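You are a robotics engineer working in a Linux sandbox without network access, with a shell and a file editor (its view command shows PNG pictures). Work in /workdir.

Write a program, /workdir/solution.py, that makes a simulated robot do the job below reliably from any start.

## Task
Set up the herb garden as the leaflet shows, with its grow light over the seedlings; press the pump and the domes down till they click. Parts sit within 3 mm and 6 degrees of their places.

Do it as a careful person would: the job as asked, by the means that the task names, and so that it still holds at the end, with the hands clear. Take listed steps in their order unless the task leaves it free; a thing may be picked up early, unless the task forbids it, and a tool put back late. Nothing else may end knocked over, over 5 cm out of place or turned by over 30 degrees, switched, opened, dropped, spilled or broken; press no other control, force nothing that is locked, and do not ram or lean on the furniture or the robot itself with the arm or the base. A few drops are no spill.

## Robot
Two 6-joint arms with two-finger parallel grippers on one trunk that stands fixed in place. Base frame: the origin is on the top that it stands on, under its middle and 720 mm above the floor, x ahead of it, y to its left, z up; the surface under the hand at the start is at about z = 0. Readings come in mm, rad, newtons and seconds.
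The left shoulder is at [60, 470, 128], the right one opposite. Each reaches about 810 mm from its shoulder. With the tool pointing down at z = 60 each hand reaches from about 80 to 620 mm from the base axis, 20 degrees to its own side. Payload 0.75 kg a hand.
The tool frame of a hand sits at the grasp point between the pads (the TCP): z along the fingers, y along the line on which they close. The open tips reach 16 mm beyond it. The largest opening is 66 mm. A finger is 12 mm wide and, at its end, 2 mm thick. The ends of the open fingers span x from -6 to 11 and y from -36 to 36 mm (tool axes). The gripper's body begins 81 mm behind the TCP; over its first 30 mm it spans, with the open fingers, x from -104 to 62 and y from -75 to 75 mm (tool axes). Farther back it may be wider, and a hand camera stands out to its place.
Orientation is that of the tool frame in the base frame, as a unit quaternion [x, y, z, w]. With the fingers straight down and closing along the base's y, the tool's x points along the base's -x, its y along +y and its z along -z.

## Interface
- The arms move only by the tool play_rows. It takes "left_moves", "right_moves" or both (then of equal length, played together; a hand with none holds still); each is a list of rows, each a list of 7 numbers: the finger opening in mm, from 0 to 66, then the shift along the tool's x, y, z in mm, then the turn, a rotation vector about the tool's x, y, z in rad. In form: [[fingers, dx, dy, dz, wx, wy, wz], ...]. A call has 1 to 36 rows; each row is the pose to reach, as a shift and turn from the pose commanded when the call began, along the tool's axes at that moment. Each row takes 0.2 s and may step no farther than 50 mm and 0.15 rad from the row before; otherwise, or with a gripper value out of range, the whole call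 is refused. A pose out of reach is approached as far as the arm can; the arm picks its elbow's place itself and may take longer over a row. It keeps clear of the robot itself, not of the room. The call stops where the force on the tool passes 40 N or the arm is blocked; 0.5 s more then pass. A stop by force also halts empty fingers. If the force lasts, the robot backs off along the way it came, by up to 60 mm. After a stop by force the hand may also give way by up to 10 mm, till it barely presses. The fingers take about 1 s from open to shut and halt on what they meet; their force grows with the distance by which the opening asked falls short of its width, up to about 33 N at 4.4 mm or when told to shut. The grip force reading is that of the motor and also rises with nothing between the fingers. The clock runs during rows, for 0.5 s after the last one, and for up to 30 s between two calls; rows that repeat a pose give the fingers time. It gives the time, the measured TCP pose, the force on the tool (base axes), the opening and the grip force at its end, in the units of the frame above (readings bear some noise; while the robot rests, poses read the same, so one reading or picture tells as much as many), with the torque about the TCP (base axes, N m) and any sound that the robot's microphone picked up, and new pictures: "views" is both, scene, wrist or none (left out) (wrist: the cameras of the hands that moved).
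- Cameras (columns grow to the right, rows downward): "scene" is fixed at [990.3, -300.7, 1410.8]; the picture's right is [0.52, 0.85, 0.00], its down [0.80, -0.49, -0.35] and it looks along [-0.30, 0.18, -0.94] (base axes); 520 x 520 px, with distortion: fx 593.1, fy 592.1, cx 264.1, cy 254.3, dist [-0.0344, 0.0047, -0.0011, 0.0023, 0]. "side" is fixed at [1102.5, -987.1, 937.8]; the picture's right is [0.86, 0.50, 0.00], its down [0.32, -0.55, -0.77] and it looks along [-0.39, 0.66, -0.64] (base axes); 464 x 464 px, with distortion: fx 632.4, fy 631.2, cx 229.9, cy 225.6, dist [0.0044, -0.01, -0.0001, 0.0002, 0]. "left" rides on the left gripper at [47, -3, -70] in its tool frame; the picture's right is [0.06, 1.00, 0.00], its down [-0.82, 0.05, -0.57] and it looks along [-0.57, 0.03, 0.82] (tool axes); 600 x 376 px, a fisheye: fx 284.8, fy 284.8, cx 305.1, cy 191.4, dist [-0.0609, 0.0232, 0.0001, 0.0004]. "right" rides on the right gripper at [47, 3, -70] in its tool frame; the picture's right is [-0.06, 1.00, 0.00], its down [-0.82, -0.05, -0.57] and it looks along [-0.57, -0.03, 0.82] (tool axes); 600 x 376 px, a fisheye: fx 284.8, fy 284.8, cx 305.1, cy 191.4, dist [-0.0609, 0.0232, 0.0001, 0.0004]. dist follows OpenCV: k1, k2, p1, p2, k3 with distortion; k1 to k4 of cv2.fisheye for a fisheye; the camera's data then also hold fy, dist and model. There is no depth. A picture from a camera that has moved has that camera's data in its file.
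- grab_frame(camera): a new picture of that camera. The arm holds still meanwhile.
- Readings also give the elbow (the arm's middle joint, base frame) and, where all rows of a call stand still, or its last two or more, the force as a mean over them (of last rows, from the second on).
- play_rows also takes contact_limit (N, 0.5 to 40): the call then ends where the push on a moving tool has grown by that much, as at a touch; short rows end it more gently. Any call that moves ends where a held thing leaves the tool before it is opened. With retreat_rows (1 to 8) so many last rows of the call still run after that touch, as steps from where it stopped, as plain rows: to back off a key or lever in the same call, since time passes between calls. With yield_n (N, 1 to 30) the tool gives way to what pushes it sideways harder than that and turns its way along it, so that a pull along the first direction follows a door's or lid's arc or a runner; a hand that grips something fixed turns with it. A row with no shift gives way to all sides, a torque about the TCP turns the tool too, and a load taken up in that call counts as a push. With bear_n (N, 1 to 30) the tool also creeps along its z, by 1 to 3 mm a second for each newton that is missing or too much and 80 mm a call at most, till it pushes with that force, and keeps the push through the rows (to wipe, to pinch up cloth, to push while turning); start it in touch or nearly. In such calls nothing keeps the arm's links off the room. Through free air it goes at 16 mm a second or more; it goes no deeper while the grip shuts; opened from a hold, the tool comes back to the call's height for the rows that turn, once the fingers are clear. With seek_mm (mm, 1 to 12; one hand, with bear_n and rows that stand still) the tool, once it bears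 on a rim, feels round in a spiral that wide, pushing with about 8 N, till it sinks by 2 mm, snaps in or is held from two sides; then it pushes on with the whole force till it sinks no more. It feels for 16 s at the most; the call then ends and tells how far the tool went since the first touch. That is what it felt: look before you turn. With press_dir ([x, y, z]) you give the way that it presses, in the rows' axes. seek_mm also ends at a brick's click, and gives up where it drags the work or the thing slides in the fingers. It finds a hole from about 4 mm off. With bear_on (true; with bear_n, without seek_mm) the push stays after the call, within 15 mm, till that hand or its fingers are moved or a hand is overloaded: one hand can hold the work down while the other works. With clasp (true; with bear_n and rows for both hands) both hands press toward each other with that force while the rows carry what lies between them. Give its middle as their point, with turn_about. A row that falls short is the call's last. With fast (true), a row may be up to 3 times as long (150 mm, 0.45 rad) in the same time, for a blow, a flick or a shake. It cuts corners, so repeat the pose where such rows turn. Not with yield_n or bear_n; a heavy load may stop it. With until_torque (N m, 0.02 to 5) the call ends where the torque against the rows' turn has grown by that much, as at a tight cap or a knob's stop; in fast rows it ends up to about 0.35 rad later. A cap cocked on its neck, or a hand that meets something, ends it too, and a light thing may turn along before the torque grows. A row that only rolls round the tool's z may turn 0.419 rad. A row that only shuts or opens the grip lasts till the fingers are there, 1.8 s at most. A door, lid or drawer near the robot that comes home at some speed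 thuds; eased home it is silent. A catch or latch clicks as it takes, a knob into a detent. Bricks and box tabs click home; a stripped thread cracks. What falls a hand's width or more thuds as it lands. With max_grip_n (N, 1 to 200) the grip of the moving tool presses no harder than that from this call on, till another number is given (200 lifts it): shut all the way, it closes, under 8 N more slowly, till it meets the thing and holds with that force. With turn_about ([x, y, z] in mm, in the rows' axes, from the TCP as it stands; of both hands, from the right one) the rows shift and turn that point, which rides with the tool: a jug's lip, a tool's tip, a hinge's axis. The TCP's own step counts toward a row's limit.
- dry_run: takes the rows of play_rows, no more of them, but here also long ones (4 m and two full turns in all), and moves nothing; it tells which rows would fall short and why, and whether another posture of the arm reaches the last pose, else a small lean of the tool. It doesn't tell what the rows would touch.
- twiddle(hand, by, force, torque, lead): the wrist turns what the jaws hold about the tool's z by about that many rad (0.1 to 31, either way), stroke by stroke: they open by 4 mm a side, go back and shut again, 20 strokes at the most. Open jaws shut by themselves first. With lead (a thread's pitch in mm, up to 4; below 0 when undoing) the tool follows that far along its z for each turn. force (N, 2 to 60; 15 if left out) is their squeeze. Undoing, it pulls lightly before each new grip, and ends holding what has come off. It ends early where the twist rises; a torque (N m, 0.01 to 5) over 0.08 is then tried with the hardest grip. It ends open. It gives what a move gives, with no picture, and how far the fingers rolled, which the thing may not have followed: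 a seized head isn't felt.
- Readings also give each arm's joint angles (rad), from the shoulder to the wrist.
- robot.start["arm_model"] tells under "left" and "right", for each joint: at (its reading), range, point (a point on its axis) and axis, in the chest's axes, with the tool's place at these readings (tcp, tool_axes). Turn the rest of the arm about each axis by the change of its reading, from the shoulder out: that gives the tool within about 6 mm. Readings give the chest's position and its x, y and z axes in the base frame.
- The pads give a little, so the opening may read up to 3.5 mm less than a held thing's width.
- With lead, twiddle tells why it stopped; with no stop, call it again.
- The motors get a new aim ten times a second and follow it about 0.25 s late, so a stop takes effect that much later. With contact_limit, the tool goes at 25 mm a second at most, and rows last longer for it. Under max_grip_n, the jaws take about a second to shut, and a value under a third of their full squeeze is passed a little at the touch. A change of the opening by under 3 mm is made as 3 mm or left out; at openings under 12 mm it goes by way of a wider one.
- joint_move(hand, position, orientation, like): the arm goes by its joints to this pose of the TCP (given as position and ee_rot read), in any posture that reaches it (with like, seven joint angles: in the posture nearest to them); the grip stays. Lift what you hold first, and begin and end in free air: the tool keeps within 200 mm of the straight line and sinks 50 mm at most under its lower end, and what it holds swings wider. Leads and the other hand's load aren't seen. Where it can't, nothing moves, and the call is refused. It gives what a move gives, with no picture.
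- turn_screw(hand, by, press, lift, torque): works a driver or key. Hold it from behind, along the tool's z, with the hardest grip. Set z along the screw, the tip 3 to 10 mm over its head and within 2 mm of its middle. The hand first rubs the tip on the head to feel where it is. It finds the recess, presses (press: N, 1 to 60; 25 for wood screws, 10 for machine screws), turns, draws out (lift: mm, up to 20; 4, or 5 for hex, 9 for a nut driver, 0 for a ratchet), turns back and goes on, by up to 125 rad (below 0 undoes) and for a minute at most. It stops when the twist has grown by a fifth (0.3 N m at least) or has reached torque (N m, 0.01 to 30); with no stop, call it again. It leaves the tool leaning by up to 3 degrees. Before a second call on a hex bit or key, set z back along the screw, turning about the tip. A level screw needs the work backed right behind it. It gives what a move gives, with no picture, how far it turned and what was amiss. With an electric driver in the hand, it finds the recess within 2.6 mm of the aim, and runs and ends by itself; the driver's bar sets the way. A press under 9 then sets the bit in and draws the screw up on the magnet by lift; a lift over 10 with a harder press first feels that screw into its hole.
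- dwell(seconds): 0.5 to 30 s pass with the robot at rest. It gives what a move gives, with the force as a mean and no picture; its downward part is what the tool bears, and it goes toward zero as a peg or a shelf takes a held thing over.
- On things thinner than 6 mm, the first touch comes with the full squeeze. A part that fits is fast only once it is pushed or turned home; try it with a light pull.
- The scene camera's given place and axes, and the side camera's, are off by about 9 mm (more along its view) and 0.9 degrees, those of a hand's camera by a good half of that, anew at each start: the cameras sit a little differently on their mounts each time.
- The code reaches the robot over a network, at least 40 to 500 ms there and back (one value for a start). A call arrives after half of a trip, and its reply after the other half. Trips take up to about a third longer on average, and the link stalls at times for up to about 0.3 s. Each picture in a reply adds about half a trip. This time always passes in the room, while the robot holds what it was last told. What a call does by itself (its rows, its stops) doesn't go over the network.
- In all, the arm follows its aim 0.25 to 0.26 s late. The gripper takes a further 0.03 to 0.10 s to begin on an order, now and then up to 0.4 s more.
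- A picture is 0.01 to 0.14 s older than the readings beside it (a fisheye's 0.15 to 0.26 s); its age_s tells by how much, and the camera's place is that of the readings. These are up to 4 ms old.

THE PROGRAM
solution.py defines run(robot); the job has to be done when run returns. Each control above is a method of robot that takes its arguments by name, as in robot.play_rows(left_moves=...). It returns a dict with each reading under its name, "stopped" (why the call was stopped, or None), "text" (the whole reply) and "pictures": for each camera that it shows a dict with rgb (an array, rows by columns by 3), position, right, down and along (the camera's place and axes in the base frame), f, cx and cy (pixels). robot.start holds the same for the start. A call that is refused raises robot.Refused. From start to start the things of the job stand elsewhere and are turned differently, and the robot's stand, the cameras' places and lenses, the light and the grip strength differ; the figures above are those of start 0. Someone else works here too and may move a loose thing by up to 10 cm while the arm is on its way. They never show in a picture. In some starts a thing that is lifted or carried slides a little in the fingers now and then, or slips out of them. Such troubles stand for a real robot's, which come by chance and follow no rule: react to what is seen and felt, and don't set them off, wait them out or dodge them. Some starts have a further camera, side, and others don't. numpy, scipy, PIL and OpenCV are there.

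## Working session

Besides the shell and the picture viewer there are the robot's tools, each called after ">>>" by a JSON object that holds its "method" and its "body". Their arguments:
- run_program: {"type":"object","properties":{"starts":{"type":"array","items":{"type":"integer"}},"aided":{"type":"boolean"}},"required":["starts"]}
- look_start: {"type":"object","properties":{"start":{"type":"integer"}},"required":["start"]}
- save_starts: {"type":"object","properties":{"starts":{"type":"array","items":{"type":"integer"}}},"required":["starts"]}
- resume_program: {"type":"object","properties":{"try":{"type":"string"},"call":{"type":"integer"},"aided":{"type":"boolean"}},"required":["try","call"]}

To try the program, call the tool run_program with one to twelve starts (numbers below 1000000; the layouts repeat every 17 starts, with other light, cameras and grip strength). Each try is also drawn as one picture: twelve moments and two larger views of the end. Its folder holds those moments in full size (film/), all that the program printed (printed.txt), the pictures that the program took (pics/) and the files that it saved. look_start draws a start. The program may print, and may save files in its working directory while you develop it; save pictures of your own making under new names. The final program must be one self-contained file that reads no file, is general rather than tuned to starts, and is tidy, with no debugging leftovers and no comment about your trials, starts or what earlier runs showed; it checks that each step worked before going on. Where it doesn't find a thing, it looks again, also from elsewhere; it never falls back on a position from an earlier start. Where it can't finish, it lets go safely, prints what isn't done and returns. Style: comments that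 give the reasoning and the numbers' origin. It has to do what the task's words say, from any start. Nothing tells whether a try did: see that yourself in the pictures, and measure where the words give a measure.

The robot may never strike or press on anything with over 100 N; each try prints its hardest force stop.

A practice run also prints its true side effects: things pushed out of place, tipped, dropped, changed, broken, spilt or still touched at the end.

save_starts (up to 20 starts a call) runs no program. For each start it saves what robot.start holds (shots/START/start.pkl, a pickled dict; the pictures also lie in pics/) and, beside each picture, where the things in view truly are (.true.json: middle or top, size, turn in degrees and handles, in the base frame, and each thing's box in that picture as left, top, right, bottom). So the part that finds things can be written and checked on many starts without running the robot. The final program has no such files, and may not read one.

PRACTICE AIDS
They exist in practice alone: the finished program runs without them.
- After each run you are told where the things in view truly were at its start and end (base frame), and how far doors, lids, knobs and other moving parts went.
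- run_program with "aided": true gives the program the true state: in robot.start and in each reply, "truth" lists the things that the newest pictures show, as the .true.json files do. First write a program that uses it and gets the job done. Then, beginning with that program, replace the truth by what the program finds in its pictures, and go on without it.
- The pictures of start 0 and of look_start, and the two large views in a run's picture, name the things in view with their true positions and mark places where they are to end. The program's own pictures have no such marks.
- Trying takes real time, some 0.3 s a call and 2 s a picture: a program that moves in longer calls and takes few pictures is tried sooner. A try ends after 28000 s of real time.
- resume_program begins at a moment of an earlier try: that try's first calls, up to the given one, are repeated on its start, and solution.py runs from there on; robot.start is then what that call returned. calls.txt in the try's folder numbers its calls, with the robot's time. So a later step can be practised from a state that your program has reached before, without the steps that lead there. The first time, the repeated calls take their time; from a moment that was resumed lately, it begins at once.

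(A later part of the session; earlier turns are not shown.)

```bash
cd /workdir; cat src/00*.py src/10_geometry.py src/20_camera.py src/30_calibration.py
```

```text
"""Set up the herb garden as its leaflet shows.

Units are mm, radians and newtons; poses are 4 x 4 matrices in the base frame.
"""
import functools
import itertools

import cv2
import numpy as np
from scipy.spatial import ConvexHull
from scipy.spatial.transform import Rotation

DEG = np.pi / 180
X, Y, Z = np.eye(3)


class Trouble(Exception):
    """A step did not work out; the text says which."""


class Stopped(Trouble):
    """The robot ended a move early."""


# ---------------------------------------------------------------- geometry

def rot_x(a):
    c, s = np.cos(a), np.sin(a)
    return np.array([[1.0, 0, 0], [0, c, -s], [0, s, c]])


def rot_y(a):
    c, s = np.cos(a), np.sin(a)
    return np.array([[c, 0, s], [0, 1.0, 0], [-s, 0, c]])


def rot_z(a):
    c, s = np.cos(a), np.sin(a)
    return np.array([[c, -s, 0], [s, c, 0], [0, 0, 1.0]])


def turn(vector):
    """The rotation matrix of a rotation vector."""
    return cv2.Rodrigues(np.array(vector, float))[0]


def turn_of(matrix):
    """The rotation vector of a rotation matrix."""
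    return Rotation.from_matrix(matrix).as_rotvec()


def pose(place=(0, 0, 0), axes=None):
    result = np.eye(4)
    result[:3, 3] = place
    if axes is not None:
        result[:3, :3] = axes
    return result


def inverse(frame):
    return pose(-frame[:3, :3].T @ frame[:3, 3], frame[:3, :3].T)


def apply(frame, points):
    return np.asarray(points, float) @ frame[:3, :3].T + frame[:3, 3]


def local(frame, points):
    return (np.asarray(points, float) - frame[:3, 3]) @ frame[:3, :3]


def shifted(frame, shift):
    return pose(frame[:3, 3] + shift, frame[:3, :3])


def twisted(frame, twist):
    """The frame turned about its own origin by twist[:3] and moved by twist[3:] (base axes)."""
    return pose(frame[:3, 3] + twist[3:], turn(twist[:3]) @ frame[:3, :3])


def twist_to(start, goal):
    return np.r_[turn_of(goal[:3, :3] @ start[:3, :3].T), goal[:3, 3] - start[:3, 3]]


def norm(vectors):
    return np.sqrt(np.sum(np.square(vectors), axis=-1))


def unit(vectors):
    vectors = np.asarray(vectors, float)
    return vectors / (norm(vectors)[..., None] + 1e-12)


def angle_between(a, b):
    return np.arccos(np.clip(np.sum(unit(a) * unit(b), axis=-1), -1, 1))


def cross_matrix(v):
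    zero = np.zeros(v.shape[:-1])
    x, y, z = v[..., 0], v[..., 1], v[..., 2]
    return np.stack([zero, -z, y, z, zero, -x, -y, x, zero], -1).reshape(v.shape + (3,))


def hand_axes(heading, lean, roll=0.0):
    """Tool axes with the fingers leaning from straight down toward the heading."""
    return rot_z(heading) @ rot_y(np.pi - lean) @ rot_z(roll)


# -------------------------------------------------------------- kinematics
# Link lengths and joint ranges are those of robot.start["arm_model"]. The six angles used here
# are waist, shoulder, elbow, forearm roll, wrist pitch and wrist roll; the left arm reports
# waist and rolls with the opposite sign.

SIDES = ("left", "right")
SHOULDER = {"left": np.array([60.0, 470, 128]), "right": np.array([60.0, -470, 128])}
UPPER_ARM = np.array([59.55, 0, 300])
UPPER_LENGTH, FOREARM, HAND = norm(UPPER_ARM), 300.0, 200.0
CRANK = np.arctan2(UPPER_ARM[0], UPPER_ARM[2])
JOINT_LOW = np.array([-3.05, -1.81, 0.03, -3.05, -1.83, -3.05])
JOINT_HIGH = np.array([3.05, 1.22, 3.10, 3.05, 2.19, 3.05])


def chain(side, q):
    """The tool's pose, and a point on each joint's axis with that axis."""
    base = SHOULDER[side]
    waist = rot_z(q[0])
    elbow = base + waist @ rot_y(q[1]) @ UPPER_ARM
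    forearm = waist @ rot_y(q[1] + q[2])
    wrist = elbow + forearm[:, 2] * FOREARM
    rolled = forearm @ rot_z(q[3])
    tool = rolled @ rot_y(q[4]) @ rot_z(q[5])
    points = np.array([base, base, elbow, elbow, wrist, wrist])
    axes = np.array([Z, waist[:, 1], waist[:, 1], forearm[:, 2], rolled[:, 1], tool[:, 2]])
    return pose(wrist + tool[:, 2] * HAND, tool), points, axes


def forward(side, q):
    return chain(side, q)[0]


def joints_for(side, tools):
    """Joint angles (elbow up, wrist bent down) for one tool pose or a stack; NaN out of reach."""
    axes = tools[..., :3, :3]
    wrist = tools[..., :3, 3] - axes[..., 2] * HAND - SHOULDER[side]
    cosine = (np.sum(wrist ** 2, -1) - UPPER_LENGTH ** 2 - FOREARM ** 2) / (2 * UPPER_LENGTH * FOREARM)
    bend = np.arccos(np.where(np.abs(cosine) <= 1, cosine, np.nan))
    waist = np.arctan2(wrist[..., 1], wrist[..., 0])
    shoulder = (np.arctan2(norm(wrist[..., :2]), wrist[..., 2]) - CRANK
                - np.arctan2(FOREARM * np.sin(bend), UPPER_LENGTH + FOREARM * np.cos(bend)))
    slope = shoulder + bend + CRANK
    cw, sw, cs, ss = np.cos(waist), np.sin(waist), np.cos(slope), np.sin(slope)
    forearm = np.stack([cw * cs, sw * cs, -ss, -sw, cw, 0 * cw, cw * ss, sw * ss, cs], -1)
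    m = forearm.reshape(axes.shape) @ axes
    return np.stack([waist, shoulder, bend + CRANK, np.arctan2(m[..., 1, 2], m[..., 0, 2]),
                     np.arccos(np.clip(m[..., 2, 2], -1, 1)), np.arctan2(m[..., 2, 1], -m[..., 2, 0])], -1)


# ----------------------------------------------------------------- cameras

class View:
    """One picture with its lens and the camera's pose (axes: right, down, along)."""

    def __init__(self, name, picture):
        self.name = name
        self.rgb = picture["rgb"]
        self.focal = np.array([picture["f"], picture.get("fy", picture["f"])])
        self.centre = np.array([picture["cx"], picture["cy"]])
        self.dist = np.r_[picture.get("dist", []), np.zeros(5)]
        self.fisheye = picture.get("model") == "fisheye"
        axes = np.array([picture["right"], picture["down"], picture["along"]]).T
        self.pose = pose(picture["position"], Rotation.from_matrix(axes).as_matrix())
        self.q = None          # the arm's joint readings
        self.cover = []        # the hands and what they held, which hide things in this picture
        self.cast = np.zeros(2)
        self.cache = {}

    @property
    def place(self):
        return self.pose[:3, 3]

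    def _stretch(self, angle):
        k, square = self.dist, angle * angle
        return 1 + square * (k[0] + square * (k[1] + square * (k[2] + square * k[3])))

    def pixels_of(self, seen):
        """Pixels of points given in the camera's axes."""
        if self.fisheye:
            radius = norm(seen[..., :2]) + 1e-9
            angle = np.arctan2(radius, seen[..., 2])
            return seen[..., :2] * (angle * self._stretch(angle) / radius)[..., None] * self.focal + self.centre
        k = self.dist
        depth = np.maximum(seen[..., 2], 1e-6)
        x, y = np.clip(seen[..., 0] / depth, -2, 2), np.clip(seen[..., 1] / depth, -2, 2)
        square = x * x + y * y
        gain = 1 + square * (k[0] + square * (k[1] + square * k[4]))
        return np.stack([x * gain + 2 * k[2] * x * y + k[3] * (square + 2 * x * x),
                         y * gain + k[2] * (square + 2 * y * y) + 2 * k[3] * x * y], -1) * self.focal + self.centre

    def project(self, points):
        return self.pixels_of(local(self.pose, points))

    def bearings(self, pixels):
        """Unit rays through pixels, in the camera's axes."""
        flat = (np.asarray(pixels, float) - self.centre) / self.focal
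        if self.fisheye:
            radius = norm(flat) + 1e-9
            angle = radius
            for _ in range(8):
                angle = radius / self._stretch(angle)
            return np.concatenate([flat * (np.sin(angle) / radius)[..., None], np.cos(angle)[..., None]], -1)
        ray = np.concatenate([flat, np.ones(flat.shape[:-1] + (1,))], -1)
        for _ in range(6):
            ray[..., :2] += flat - (self.pixels_of(ray) - self.centre) / self.focal
        return unit(ray)

    def rays(self, pixels):
        return self.bearings(pixels) @ self.pose[:3, :3].T

    def at_height(self, pixels, height):
        rays = self.rays(pixels)
        return self.place + rays * ((height - self.place[2]) / rays[..., 2])[..., None]


# ------------------------------------------------------------- calibration
# The joints' zeros are off by a degree or two and a hand camera sits some millimetres off its
# given place, but both stay the same during a run. They are found by bundle adjustment: features
# of the room, seen from many postures, must each stay in one place.

def features(view, free):
    """Bearings and RootSIFT descriptors of the picture's features where the mask is free."""
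    grey = cv2.cvtColor(view.rgb, cv2.COLOR_RGB2GRAY)
    keys, codes = cv2.SIFT_create(900, contrastThreshold=0.012).detectAndCompute(grey, free.astype(np.uint8))
    if len(keys) < 2:
        return np.zeros((0, 3)), np.zeros((0, 128), np.float32)
    pixels = np.array([key.pt for key in keys]) - 0.25      # OpenCV's SIFT reports a quarter pixel too far
    return view.bearings(pixels), np.sqrt(codes / codes.sum(1, keepdims=True))


def matches(view_a, found_a, view_b, found_b):
    """Index pairs of features that look alike and fit one motion of the camera."""
    if min(len(found_a[0]), len(found_b[0])) < 15:
        return []
    likeness = found_a[1] @ found_b[1].T
    a = np.arange(len(likeness))
    b = likeness.argmax(1)
    second, best = np.partition(likeness, -2, axis=1)[:, -2:].T
    keep = (likeness.argmax(0)[b] == a) & (1 - best < 0.6 * (1 - second))
    a, b = a[keep], b[keep]
    ray_a, ray_b = found_a[0][a], found_b[0][b]
    plane = unit(np.cross(view_b.place - view_a.place, ray_a @ view_a.pose[:3, :3].T))
    # The readings are good to some degrees, which bounds how far a match lies off its epipolar plane.
    keep = (np.abs(np.sum(plane * (ray_b @ view_b.pose[:3, :3].T), 1)) < 0.2) & (ray_a[:, 2] > 0.3) & (ray_b[:, 2] > 0.3)
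    a, b, ray_a, ray_b = a[keep], b[keep], ray_a[keep], ray_b[keep]
    if len(a) < 12:
        return []
    _, fits = cv2.findEssentialMat(ray_a[:, :2] / ray_a[:, 2:], ray_b[:, :2] / ray_b[:, 2:], np.eye(3),
                                   cv2.RANSAC, 0.99, 0.005, 300)
    if fits is None or np.count_nonzero(fits) < 11:
        return []
    return list(zip(a[fits[:, 0] > 0], b[fits[:, 0] > 0]))


def feature_tracks(views, found):
    """Lists of (view, feature) that show one and the same point."""
    parent = {}

    def root(node):
        while parent.setdefault(node, node) != node:
            node = parent[node]
        return node

    for i, j in itertools.combinations(range(len(views)), 2):
        if views[i].pose[:3, 2] @ views[j].pose[:3, 2] > 0.3:
            for a, b in matches(views[i], found[i], views[j], found[j]):
                parent[root((i, a))] = root((j, b))
    groups = {}
    for node in list(parent):
        groups.setdefault(root(node), []).append(node)
    return [group for group in groups.values() if len({i for i, _ in group}) == len(group)]


def camera_and_slopes(side, q, mount, error):
    """A hand camera's pose for an arm's twelve errors (joints, mount), and its slopes by them."""
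    tool, points, axes = chain(side, q + error[:6])
    camera = tool @ twisted(mount, error[6:])
    slopes = np.zeros((6, 12))
    slopes[:3, :6] = axes.T
    slopes[3:, :6] = np.cross(axes, camera[:3, 3] - points).T
    slopes[:3, 6:9] = slopes[3:, 9:] = tool[:3, :3]
    return camera, slopes


def adjust(views, found, mounts):
    """Each arm's twelve errors, and how unsure they leave a point just ahead of its camera (mm)."""
    tracks = feature_tracks(views, found)
    if len(tracks) < 100:
        raise Trouble("the hand cameras see too little to calibrate the arms")
    n, m = len(views), len(tracks)
    view_of = np.array([i for track in tracks for i, _ in track])
    point_of = np.array([k for k, track in enumerate(tracks) for _ in track])
    seen = np.array([found[i][0][f] for track in tracks for i, f in track])
    sideways = unit(np.cross(seen, Y))
    across = np.stack([sideways, np.cross(seen, sideways)], 1)
    # A point is a direction and an inverse distance from its first camera, so that far ones are no trouble.
    anchor = np.array([views[track[0][0]].place for track in tracks])
    direction = np.array([views[i].pose[:3, :3] @ found[i][0][f] for (i, f), *_ in tracks])
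    nearness = np.full(m, 1 / 1500)
    # Unknowns: both arms' errors, then each picture's own small error from the readings' noise.
    spread = np.r_[np.tile([1.5 * DEG] * 6 + [0.6 * DEG] * 3 + [5] * 3, 2), np.tile([0.06 * DEG] * 3 + [0.3] * 3, n)]
    errors = np.zeros(len(spread))
    for step in range(24):
        tolerance = max(0.9, 20 * 0.78 ** step) / views[0].focal[0]
        cameras, slopes = np.zeros((n, 4, 4)), np.c_[np.zeros((6 * n, 24)), np.eye(6 * n)]
        for i, view in enumerate(views):
            first = 12 * SIDES.index(view.name)
            camera, slopes[6 * i:6 * i + 6, first:first + 12] = camera_and_slopes(
                view.name, view.q, mounts[view.name], errors[first:first + 12])
            cameras[i] = twisted(camera, errors[24 + 6 * i:30 + 6 * i])
        base = anchor[point_of] - cameras[view_of, :3, 3]
        ray = direction[point_of] + nearness[point_of, None] * base
        by_ray = across @ cameras[view_of, :3, :3].transpose(0, 2, 1) / norm(ray)[:, None, None]
        miss = (by_ray @ ray[:, :, None])[:, :, 0]
        by_end = by_ray - (by_ray @ unit(ray)[:, :, None]) * unit(ray)[:, None, :]
        swing = unit(np.cross(direction, [0.1, 0.2, 1]))
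        swings = np.stack([swing, np.cross(direction, swing)], 2)
        root = (2 / tolerance / (1 + (norm(miss) / tolerance) ** 2))[:, None, None]
        by_camera = root * np.concatenate([by_ray @ cross_matrix(ray), -by_end * nearness[point_of, None, None]], 2)
        by_point = root * np.concatenate([by_end @ swings[point_of], by_end @ base[:, :, None]], 2)
        miss = root * miss[:, :, None]
        point_info, point_pull = np.tile(np.diag([10, 10, 1e5]), (m, 1, 1)), np.zeros((m, 3, 1))
        np.add.at(point_info, point_of, by_point.transpose(0, 2, 1) @ by_point)
        np.add.at(point_pull, point_of, by_point.transpose(0, 2, 1) @ miss)
        info, pull = np.zeros((n, n, 6, 6)), np.zeros((n, 6, 1))
        np.add.at(info, (view_of, view_of), by_camera.transpose(0, 2, 1) @ by_camera)
        np.add.at(pull, view_of, by_camera.transpose(0, 2, 1) @ miss)
        # The points are eliminated (Schur complement), which leaves a small system.
        whiten = np.linalg.inv(np.linalg.cholesky(point_info))
        link = np.zeros((m, n, 3, 6))
        link[point_of, view_of] = whiten[point_of] @ by_point.transpose(0, 2, 1) @ by_camera
        link = link.transpose(0, 2, 1, 3).reshape(3 * m, 6 * n)
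        point_pull = (whiten @ point_pull).ravel()
        info = slopes.T @ (info.transpose(0, 2, 1, 3).reshape(6 * n, 6 * n) - link.T @ link) @ slopes + np.diag(spread ** -2.0)
        pull = slopes.T @ (pull.ravel() - link.T @ point_pull) + errors / spread ** 2
        change = -np.linalg.solve(info, pull) * (step >= 2)     # at first the points settle alone
        errors += change
        moved = -(whiten.transpose(0, 2, 1) @ (point_pull + link @ (slopes @ change)).reshape(m, 3, 1))
        direction = unit(direction + (swings @ moved[:, :2])[:, :, 0])
        nearness = np.clip(nearness + moved[:, 2, 0], 1e-5, 1 / 60)
    doubt = np.linalg.inv(info)[:24, :24]
    unsure = 0.0
    for i in range(n):
        twist = slopes[6 * i:6 * i + 6, :24]
        ahead = twist[3:] - cross_matrix(100 * cameras[i, :3, 2]) @ twist[:3]
        unsure = max(unsure, np.sqrt(np.trace(ahead @ doubt @ ahead.T)))
    return {"left": errors[:12], "right": errors[12:24]}, unsurecat: 'src/00*.py': No such file or directory
```

```bash
cd /workdir; cat src/40_arm.py src/50_shapes.py src/55_parts.py
```

```text
# -------------------------------------------------------------------- arms
# A joint is a spring with dry friction: it trails a moving command by a fixed angle, and inside
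# that band it creeps toward the command. So each command leads its joint by the band, and comes
# back to the middle at the end. The bands and the sag are measured on this arm, in degrees.

BAND = np.array([0.12, 1.15, 0.45, 0.12, 0.25, 0.1]) * DEG
CREEP_ROWS = np.array([25, 100, 7, 10, 7, 15])                  # the creep's time constants, in rows
STIFFNESS = np.array([160.0, 240, 290, 60, 140, 16]) * 1000     # N mm / rad
OPEN = 66.0


def sag(q):
    """How far the arm's weight holds the joints off their command."""
    reach = UPPER_LENGTH * np.sin(q[1] + CRANK) + FOREARM * np.sin(q[1] + q[2])
    return np.array([0, 0.004 * (reach - 115), 0.45, 0, 0.03, 0]) * DEG


def steps_between(a, b, shift, angle):
    """How many steps of at most this shift and angle lie between two poses."""
    twist = twist_to(a, b)
    return int(np.ceil(max(norm(twist[3:]) / shift, norm(twist[:3]) / angle, 1e-9)))


def line(start, goal, step):
    """Poses on the straight line after start, up to the goal."""
    count = steps_between(start, goal, step, step / 300)
    twist = twist_to(start, goal)
    return np.array([twisted(start, twist * k / count) for k in range(1, count + 1)])


def arm_pieces(side, q, opening):
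    """An arm's hand and links as things."""
    tool, points, axes = chain(side, q)
    links = [(points[0], unit(points[2] - points[0])), (points[2], axes[3])]
    return [Thing("hand", tool, hand_shape(round(opening)))] + [
        Thing("link", pose(start, np.c_[np.cross(axes[1], along), axes[1], along]), LINK) for start, along in links]


class Arm:
    """One arm. Its joints (q) and poses are the true ones, as far as it is calibrated."""

    def __init__(self, robot, side):
        self.robot, self.side = robot, side
        self.errors = np.zeros(12)
        self.cast = np.zeros(2)
        self.asked = OPEN
        self.held = None               # the thing in the hand, and its pose in the tool's frame
        self.in_hand = None
        self.note(robot.start)
        self.mount = inverse(self.tool) @ View(side, robot.start["pictures"][side]).pose
        self.command = self.reading - sag(self.reading)

    def note(self, reply):
        axes = Rotation.from_quat(reply[self.side + "_ee_rot"]).as_matrix()
        mirror = -1 if self.side == "left" else 1
        angles = np.delete(reply[self.side + "_joint angles"], 2) * [mirror, 1, 1, mirror, 1, mirror]
        # Pose and joint angles each bear their own noise, so their mean is the better reading.
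        from_pose = joints_for(self.side, pose(reply[self.side + "_position"], axes))
        self.reading = np.where(np.abs(from_pose - angles) < DEG, (from_pose + angles) / 2, angles)
        self.opening = reply[self.side + "_width"]
        self.reply = reply
        if self.held:
            self.held.pose = self.tool @ self.in_hand

    @property
    def q(self):
        return self.reading + self.errors[:6]

    @property
    def tool(self):
        return forward(self.side, self.q)

    @property
    def camera(self):
        """The camera's pose in the tool's frame."""
        return twisted(self.mount, self.errors[6:])

    def pieces(self):
        return arm_pieces(self.side, self.q, self.opening)

    def locate(self, view):
        tool = forward(self.side, view.q + self.errors[:6])
        view.pose, view.cover[0].pose, view.cast = tool @ self.camera, tool, self.cast

    def send(self, commands, **options):
        """Play these joint commands as rows."""
        start = last = forward(self.side, self.command)
        rows = []
        for command in commands:
            goal = forward(self.side, command)
            count = steps_between(last, goal, 48, 0.144)
            twist = twist_to(last, goal)
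            for k in range(1, count + 1):
                row = inverse(start) @ twisted(last, twist * k / count)
                rows.append([float(v) for v in (self.asked, *row[:3, 3], *turn_of(row[:3, :3]))])
            last = goal
        self.note(self.robot.play_rows(**{self.side + "_moves": rows}, **options))
        self.command = commands[-1]
        if self.reply["stopped"]:
            self.command = self.reading - sag(self.reading)
            raise Stopped(self.reply["stopped"])

    def follow(self, path, free=True):
        """Go through these joint angles, one for each row. In free air, what the arm then misses its
        goal by is a load or a slip in the books of its command, and is allowed for from then on."""
        for part in np.array_split(np.asarray(path) - self.errors[:6], 1 + len(path) // 27):
            rest = part - np.array([sag(q) for q in part])
            speed = np.diff(np.vstack([self.reading, part]), axis=0)
            lead = np.clip(speed * CREEP_ROWS * len(part) / (len(part) + 1.5), -BAND, BAND)
            self.send([*(rest + lead), rest[-1] + lead[-1], rest[-1]])
            if free:
                self.command = self.command + 0.6 * (self.reading - part[-1])

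    def straight(self, goal, step=12, free=True):
        path = joints_for(self.side, line(self.tool, goal, step))
        if np.isnan(path).any() or (path[:, 2] < CRANK + 0.12).any():
            raise Trouble("a place is out of the arm's reach")
        self.follow(path, free)

    def settle(self, goal, within):
        """Move to a pose and correct what the move left over; height matters less than the rest."""
        for _ in range(6):
            twist = twist_to(self.tool, goal)
            if norm(twist[3:] * [1, 1, 0.4]) < within and norm(twist[:3]) < within / 120:
                return
            self.straight(goal)

    def push(self, q, point, force):
        """Stay at a posture and push with a force (a vector) at a point. Each joint's spring is wound up
        by its share of the force; a command that merely lies deeper would also shove sideways."""
        _, points, axes = chain(self.side, q)
        reading = q - self.errors[:6]
        self.send([reading - sag(reading) + np.sum(axes * np.cross(point - points, force), 1) / STIFFNESS] * 4)

    def fingers(self, opening, **options):
        self.asked = float(np.clip(opening, 0, OPEN))
        self.send([self.command] * 2, **options)


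# ------------------------------------------------------------------ shapes

COLOURS = ["dark", "white", "glass", "peat", "mint", "leaf", "red", "blue", "metal"]


class Shape:
    """A rigid thing as convex solids, for collisions and for what hides what, and as edges to fit."""

    def __init__(self):
        self.planes = np.zeros((0, 4))      # outward normal and offset of each face, solid by solid
        self.starts = []                    # each solid's first face
        self.colours = []                   # and its colour
        self.corners = np.zeros((0, 3))
        self.skin = np.zeros((0, 3))        # points on the surface, for when the thing is moved
        # For each point on an edge: place, direction, the two faces' normals, the radius of its
        # rounding, colour, the solid that it belongs to, and whether it shows only as an outline.
        self.edges = np.zeros((0, 16))

    def solid(self, corners, colour="dark", pitch=10):
        hull = ConvexHull(corners)
        self.starts.append(len(self.planes))
        self.colours.append(COLOURS.index(colour))
        self.planes = np.vstack([self.planes, np.unique(hull.equations.round(4), axis=0)])
        self.corners = np.vstack([self.corners, corners])
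        points = []
        for a, b, c in hull.points[hull.simplices]:
            count = int(max(norm(b - a), norm(c - a), norm(c - b)) / pitch * 2) + 1
            i, j = np.triu_indices(count + 1)
            points.append(a + np.outer(i, b - a) / count + np.outer(count - j, c - a) / count)
        points = np.vstack([hull.points[hull.vertices], *points])
        self.skin = np.vstack([self.skin, points[np.unique(np.round(points / pitch), axis=0, return_index=True)[1]]])
        return self

    def edge(self, points, direction, normal_a, normal_b, colour, rounding=0.0, smooth=False, owner=None):
        vectors = np.broadcast_arrays(points, direction, normal_a, normal_b)
        rest = [rounding, COLOURS.index(colour), len(self.starts) - 1 if owner is None else owner, smooth]
        self.edges = np.vstack([self.edges, np.c_[np.hstack(vectors), np.tile(rest, (len(points), 1))]])

    def box(self, low, high, colour="dark", rounding=0.0, solid=True, spacing=None, pitch=10):
        ends = np.array([low, high], float)
        if solid:
            self.solid(np.array(list(itertools.product(*ends.T))), colour, pitch)
        for along in range(3) if spacing else ():
            length = ends[1, along] - ends[0, along]
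            count = max(1, round((length - 2 * rounding) / spacing))
            for side_a, side_b in itertools.product((0, 1), repeat=2):
                a, b = (along + 1) % 3, (along + 2) % 3
                normal_a, normal_b = np.eye(3)[a] * (2 * side_a - 1), np.eye(3)[b] * (2 * side_b - 1)
                points = np.zeros((count, 3))
                points[:, along] = ends[0, along] + rounding + (length - 2 * rounding) * (np.arange(count) + 0.5) / count
                points[:, a], points[:, b] = ends[side_a, a], ends[side_b, b]
                self.edge(points - rounding * (normal_a + normal_b), np.eye(3)[along], normal_a, normal_b,
                          colour, rounding, owner=None if solid else -1)
        return self

    def revolved(self, profile, colour, centre=(0, 0), solid=True, rings=None, rounding=0.0, outline=True):
        """A body round an upright axis; the profile lists (radius, height) from the bottom up."""
        profile, centre = np.array(profile, float), np.r_[centre, 0]
        if solid:
            angles = np.arange(12) * np.pi / 6
            self.solid(np.array([centre + [1.02 * r * np.cos(a), 1.02 * r * np.sin(a), z] for r, z in profile for a in angles]), colour)
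        owner = None if solid else -1
        slopes = unit(np.diff(profile, axis=0))
        normals = np.vstack([[0, -1], slopes[:, ::-1] * [1, -1], [0, 1]])

        def spun(vector, angles):
            return np.c_[vector[0] * np.cos(angles), vector[0] * np.sin(angles), np.full(len(angles), vector[1])]

        for k in range(len(profile)) if rings is None else rings:
            count = int(np.clip(2.5 * profile[k, 0], 16, 48))
            angles = np.arange(count) * 2 * np.pi / count
            inset = rounding * (normals[k] + normals[k + 1]) / (1 + normals[k] @ normals[k + 1])
            self.edge(centre + spun(profile[k] - inset, angles), spun([1, 0], angles + np.pi / 2), spun(normals[k], angles),
                      spun(normals[k + 1], angles), colour, rounding, 0 < k < len(profile) - 1, owner)
        angles = np.arange(36) * np.pi / 18
        for k, slope in enumerate(slopes if outline else ()):
            count = round(norm(profile[k + 1] - profile[k]) / 3.5)
            for share in (np.arange(count) + 0.5) / max(count, 1):
                self.edge(centre + spun(profile[k] + share * (profile[k + 1] - profile[k]), angles), spun(slope, angles),
                          spun(normals[k + 1], angles - np.pi / 36), spun(normals[k + 1], angles + np.pi / 36), colour, 0, True, owner)
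        return self

    def round_hole(self, centre, radius, face, colour):
        """The rim of a hole in a face that looks up (1) or down (-1)."""
        count = int(np.clip(2.5 * radius, 16, 40))
        angles = np.arange(count) * 2 * np.pi / count
        out = np.c_[np.cos(angles), np.sin(angles), np.zeros(count)]
        self.edge(centre + radius * out, np.cross(Z, out), -out, face * Z, colour)
        return self

    def square_hole(self, centre, half, colour, spacing, owner=None):
        for out in (X, -X, Y, -Y):
            along = np.cross(Z, out)
            reach, length = np.abs(out[:2]) @ half, np.abs(along[:2]) @ half - 1.5
            count = round(2 * length / spacing)
            points = centre + reach * out + np.outer((2 * np.arange(count) + 1) / count - 1, along) * length
            self.edge(points, along, -out, Z, colour, owner=owner)
        return self

    def distance(self, points):
        """At least how far points lie outside the shape."""
        return np.maximum.reduceat(points @ self.planes[:, :3].T + self.planes[:, 3], self.starts, axis=-1).min(-1)

    def crossings(self, eye, points):
        """Where the lines from the eye (0) through the points (1) enter each solid; inf for a miss."""
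        slope = (points - eye) @ self.planes[:, :3].T + 1e-9
        at = -(self.planes[:, :3] @ eye + self.planes[:, 3]) / slope
        enter = np.maximum.reduceat(np.where(slope < 0, at, 0), self.starts, axis=1)
        leave = np.minimum.reduceat(np.where(slope > 0, at, np.inf), self.starts, axis=1)
        return np.where(enter < leave, enter, np.inf)


class Thing:
    """A shape at a pose."""

    def __init__(self, kind, frame, shape=None):
        self.kind, self.pose = kind, frame
        self.shape = shape or SHAPES[kind]
        self.low, self.high = self.shape.corners.min(0), self.shape.corners.max(0)
        self.middle = (self.low + self.high) / 2
        self.radius = norm(self.shape.corners - self.middle).max()

    @property
    def centre(self):
        return apply(self.pose, self.middle)

    @property
    def corners(self):
        return apply(self.pose, self.shape.corners)

    def distance(self, points, cap):
        """How far the points lie outside; only distances under the cap are worked out."""
        result = np.full(points.shape[:-1], float(cap))
        own = local(self.pose, points)
        near = ((own > self.low - cap) & (own < self.high + cap)).all(-1)
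        if near.any():
            result[near] = np.minimum(self.shape.distance(own[near]), cap)
        return result

    def in_sight_lines(self, eye, points):
        rays, to_middle = unit(points - eye), self.centre - eye
        along = np.maximum(rays @ to_middle, 0)
        return to_middle @ to_middle - along ** 2 < self.radius ** 2


# ------------------------------------------------------------------- parts
# The sizes are measured from close-up pictures. A part's origin is the middle of its underside as
# it stands in the garden. The tank's x runs from the light's socket toward the float's tube.

RIM, FLOOR = 85.0, 3.0
SOCKET, TUBE = np.array([-138.0, 0, 0]), np.array([103.0, -33, 0])
HOLES = (-68.0, 0.0, 68.0)
LEAFLET_LEAN = 0.55


def tank_shape():
    length, width, wall = 124.5, 57.5, 3.5
    shape = Shape().box((-length, -width, 0), (length, width, RIM), "white", solid=False, spacing=7)
    edges = shape.edges         # the corners are rounded and the foot lies in shadow: only the rim is sharp
    shape.edges = edges[(edges[:, 2] == RIM) & ((np.abs(edges[:, 0]) < length - 6) | (np.abs(edges[:, 1]) < width - 6))]
    shape.square_hole(RIM * Z, np.array([length, width]) - wall, "white", 7, owner=-1)
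    shape.box((2 - length, 2 - width, 0), (length - 2, width - 2, FLOOR), "white")
    for sign in (1, -1):
        shape.box((1 - length, sign * (width - 1.75) - 1.5, 0), (length - 1, sign * (width - 1.75) + 1.5, RIM - 0.3), "white")
        shape.box((sign * (length - 1.75) - 1.5, 1 - width, 0), (sign * (length - 1.75) + 1.5, width - 1, RIM - 0.3), "white")
    shape.box(SOCKET + [-14, -14, 0], SOCKET + [14, 14, RIM], "white", rounding=0.9, spacing=3.9)
    shape.square_hole(SOCKET + RIM * Z, np.array([10.2, 10.2]), "white", 3.1)
    shape.box((-24.2, -19.2, FLOOR), (24.2, 19.2, 8), "mint", spacing=3.9)
    shape.square_hole(8 * Z, np.array([21.0, 16.0]), "mint", 3.1)
    return shape.revolved([(14.5, FLOOR), (14.5, 28)], "red", TUBE[:2]).round_hole(TUBE + 28 * Z, 12, 1, "red")


def deck_shape():
    shape = Shape().box((-120.5, -53.5, 0), (120.5, 53.5, 4), "mint", spacing=7)
    for height, face in ((0, -1), (4, 1)):
        shape.round_hole(TUBE + height * Z, 5, face, "mint")
        for x in HOLES:
            shape.round_hole(np.array([x, 0, height]), 24.2, face, "mint")
    for x in (111, -111):
        shape.box((x - 2.8, -14, 4), (x + 2.8, 14, 22), "mint", rounding=0.9, spacing=3.9, pitch=5)
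    return shape


def leaflet_shape():
    """The sheet leans back on its stand; the origin is the middle of its foot."""
    back = unit([-LEAFLET_LEAN, 0, 1])
    face, top = np.cross(Y, back), back * 265 / back[2]
    shape = Shape().solid(np.array([corner + y * Y for corner in (0 * X, top, top * [1, 0, 0]) for y in (-210, 210)]), "white")
    shape.edge(np.outer(np.arange(-200, 201, 10), Y), Y, face, -Z, "white")
    for sign in (1, -1):
        shape.edge(np.outer(np.arange(10, 300, 10), back) + sign * 210 * Y, back, face, -face + sign * 0.01 * Y, "white")
    return shape


SHAPES = {
    "tank": tank_shape(),
    "deck": deck_shape(),
    "leaflet": leaflet_shape(),
    "pump": Shape().box((-20, -15, 0), (20, 15, 23.3), "dark", rounding=2.5, spacing=2.9, pitch=5)
                   .revolved([(4.2, 23.3), (4.2, 31)], "blue"),
    "float": Shape().revolved([(10.5, 0), (10.5, 17)], "white", rounding=1.5)
                    .revolved([(3.6, 17), (3.6, 104)], "red", rounding=2.5),
    "pot": Shape().revolved([(16, 0), (23.3, 40)], "dark").revolved([(27.5, 40), (27.5, 43)], "dark")
                  .revolved([(23.2, 43), (23.2, 55)], "dark").round_hole(55 * Z, 20.3, 1, "dark"),
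    "seedling": Shape().revolved([(12.9, 0), (19.1, 39), (19.1, 56)], "peat", rounding=1)
                       .revolved([(6, 60), (16, 67), (14, 75)], "leaf", rings=[], outline=False),
    "dome": Shape().revolved([(26.5, 0), (26.5, 30), (18.3, 47.4), (10, 50)], "glass", rings=[0, 1, 2])
                   .revolved([(6.8, 50), (6.8, 61.5)], "mint", rounding=1),
    "light": Shape().box((-9, -9, 0), (9, 9, 197), "metal", spacing=6.1)
                    .box((-8.5, -8.4, 197), (228.5, 8.4, 213), "white", rounding=1.5, spacing=6.1),
}
ROUND = ("float", "pot", "seedling", "dome")

# The ways in which each thing can rest on the table, the usual ones first.
ON_SIDE, OVER = rot_x(-90 * DEG), rot_x(180 * DEG)
RESTS = {
    "tank": [np.eye(3)], "deck": [np.eye(3)], "leaflet": [np.eye(3)],
    "pump": [np.eye(3), ON_SIDE, rot_y(90 * DEG), rot_x(153 * DEG)],
    "float": [np.eye(3), rot_y(94.5 * DEG)],
    "pot": [np.eye(3), rot_y(76 * DEG), OVER],
    "seedling": [np.eye(3), rot_y(81 * DEG)],
    "dome": [np.eye(3), rot_y(90 * DEG), rot_y(115 * DEG)],
    "light": [ON_SIDE, ON_SIDE.T],
}


def resting(kind, axes, place):
    """The pose in which a thing, so turned, has its middle over a place and its lowest point at its height."""
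    corners = SHAPES[kind].corners @ axes.T
    middle = (corners.min(0) + corners.max(0)) / 2
    return pose(place - np.r_[middle[:2], corners[:, 2].min()], axes)


@functools.cache
def hand_shape(opening, whole=True):
    """The two fingers; if whole, also the rail, the camera, the bracket opposite to it and the wrist."""
    shape = Shape()
    sections = ((16, (-4, 9), (0, 2)), (0, (-9, 12), (0.5, 8)), (-42, (-25, 23), (4, 26)),
                (-55, (-30, 28), (5, 27)), (-80, (-24, 24), (5, 27)))
    for sign in (1, -1):
        shape.solid(np.array([[x, sign * (opening / 2 + y), z] for z, xs, ys in sections for x in xs for y in ys]), pitch=7)
    if whole:
        shape.box((-30, -77, -100), (30, 77, -79), pitch=12).box((30, -22, -111), (62, 22, -70), pitch=12)
        shape.box((-104, -27, -150), (-30, 27, -90), pitch=18).box((-35, -32, -220), (35, 32, -100), pitch=24)
    return shape


LINK = Shape().box((-35, -38, -25), (35, 38, 310), pitch=100)       # the forearm, or the upper arm

# Where a part is taken: the point between the pads, the line on which they close, the width there,
# how far the fingertips go beyond that point, and a cost that puts the better grips first.
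GRIPS = {
    "pump": [((0, 0, 18), axis, width, depth, cost + (8 - depth) / 10) for depth in (8, 4) for axis, width, cost in ((Y, 30, 0), (X, 40, 0.2))],
    "float": [((0, 0, 96), Y, 7.2, 8, 0), ((0, 0, 70), Y, 7.2, 6, 0.3), ((0, 0, 10), Y, 21, 4, 0.6)],
    "deck": [((x, 0, 14), X, 5.6, depth, (7 - depth) / 8) for x in (111, -111) for depth in (7, 3.5)],
    "pot": [((0, 0, 41.5), Y, 55, 6, 0)],
    "seedling": [((0, 0, 48), Y, 38.2, 6, 0)],
    "dome": [((0, 0, 57), Y, 13.6, depth, (5 - depth) / 8) for depth in (5, 2.5)] + [((0, 0, 22), Y, 53, 6, 2)],
    "light": [(site, axis, 17, depth, (10 - depth) / 12) for depth in (10, 4.5) for site, axes in
              [((x, 0, 205), (Y, Z)) for x in (30, 60, 90, 130)] + [((0, 0, z), (X, Y)) for z in (80, 115, 145, 175)] for axis in axes],
}
BALANCE = {"light": np.array([55.0, 0, 150]), "deck": np.zeros(3)}      # the long parts' centres of weight

# For each part: its height in the tank's frame, how far above that it is clear of what takes it,
# and the squeeze (N), which is light for the plants and the thin pots.
LEVEL = {"pump": 3, "float": 3, "deck": 81, "pot": 45, "seedling": 48, "dome": 88, "light": 3}
ENTRY = {"pump": 10, "float": 25, "deck": 26, "pot": 40, "seedling": 52, "dome": 35, "light": 82}
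SQUEEZE = {"pump": 200, "float": 20, "deck": 200, "pot": 10, "seedling": 5, "dome": 200, "light": 200}
# The deck's top and the pot's brim, in the frame of the part that goes in: fingers stay above them.
GUARD = {"pot": 40, "seedling": 52}
```

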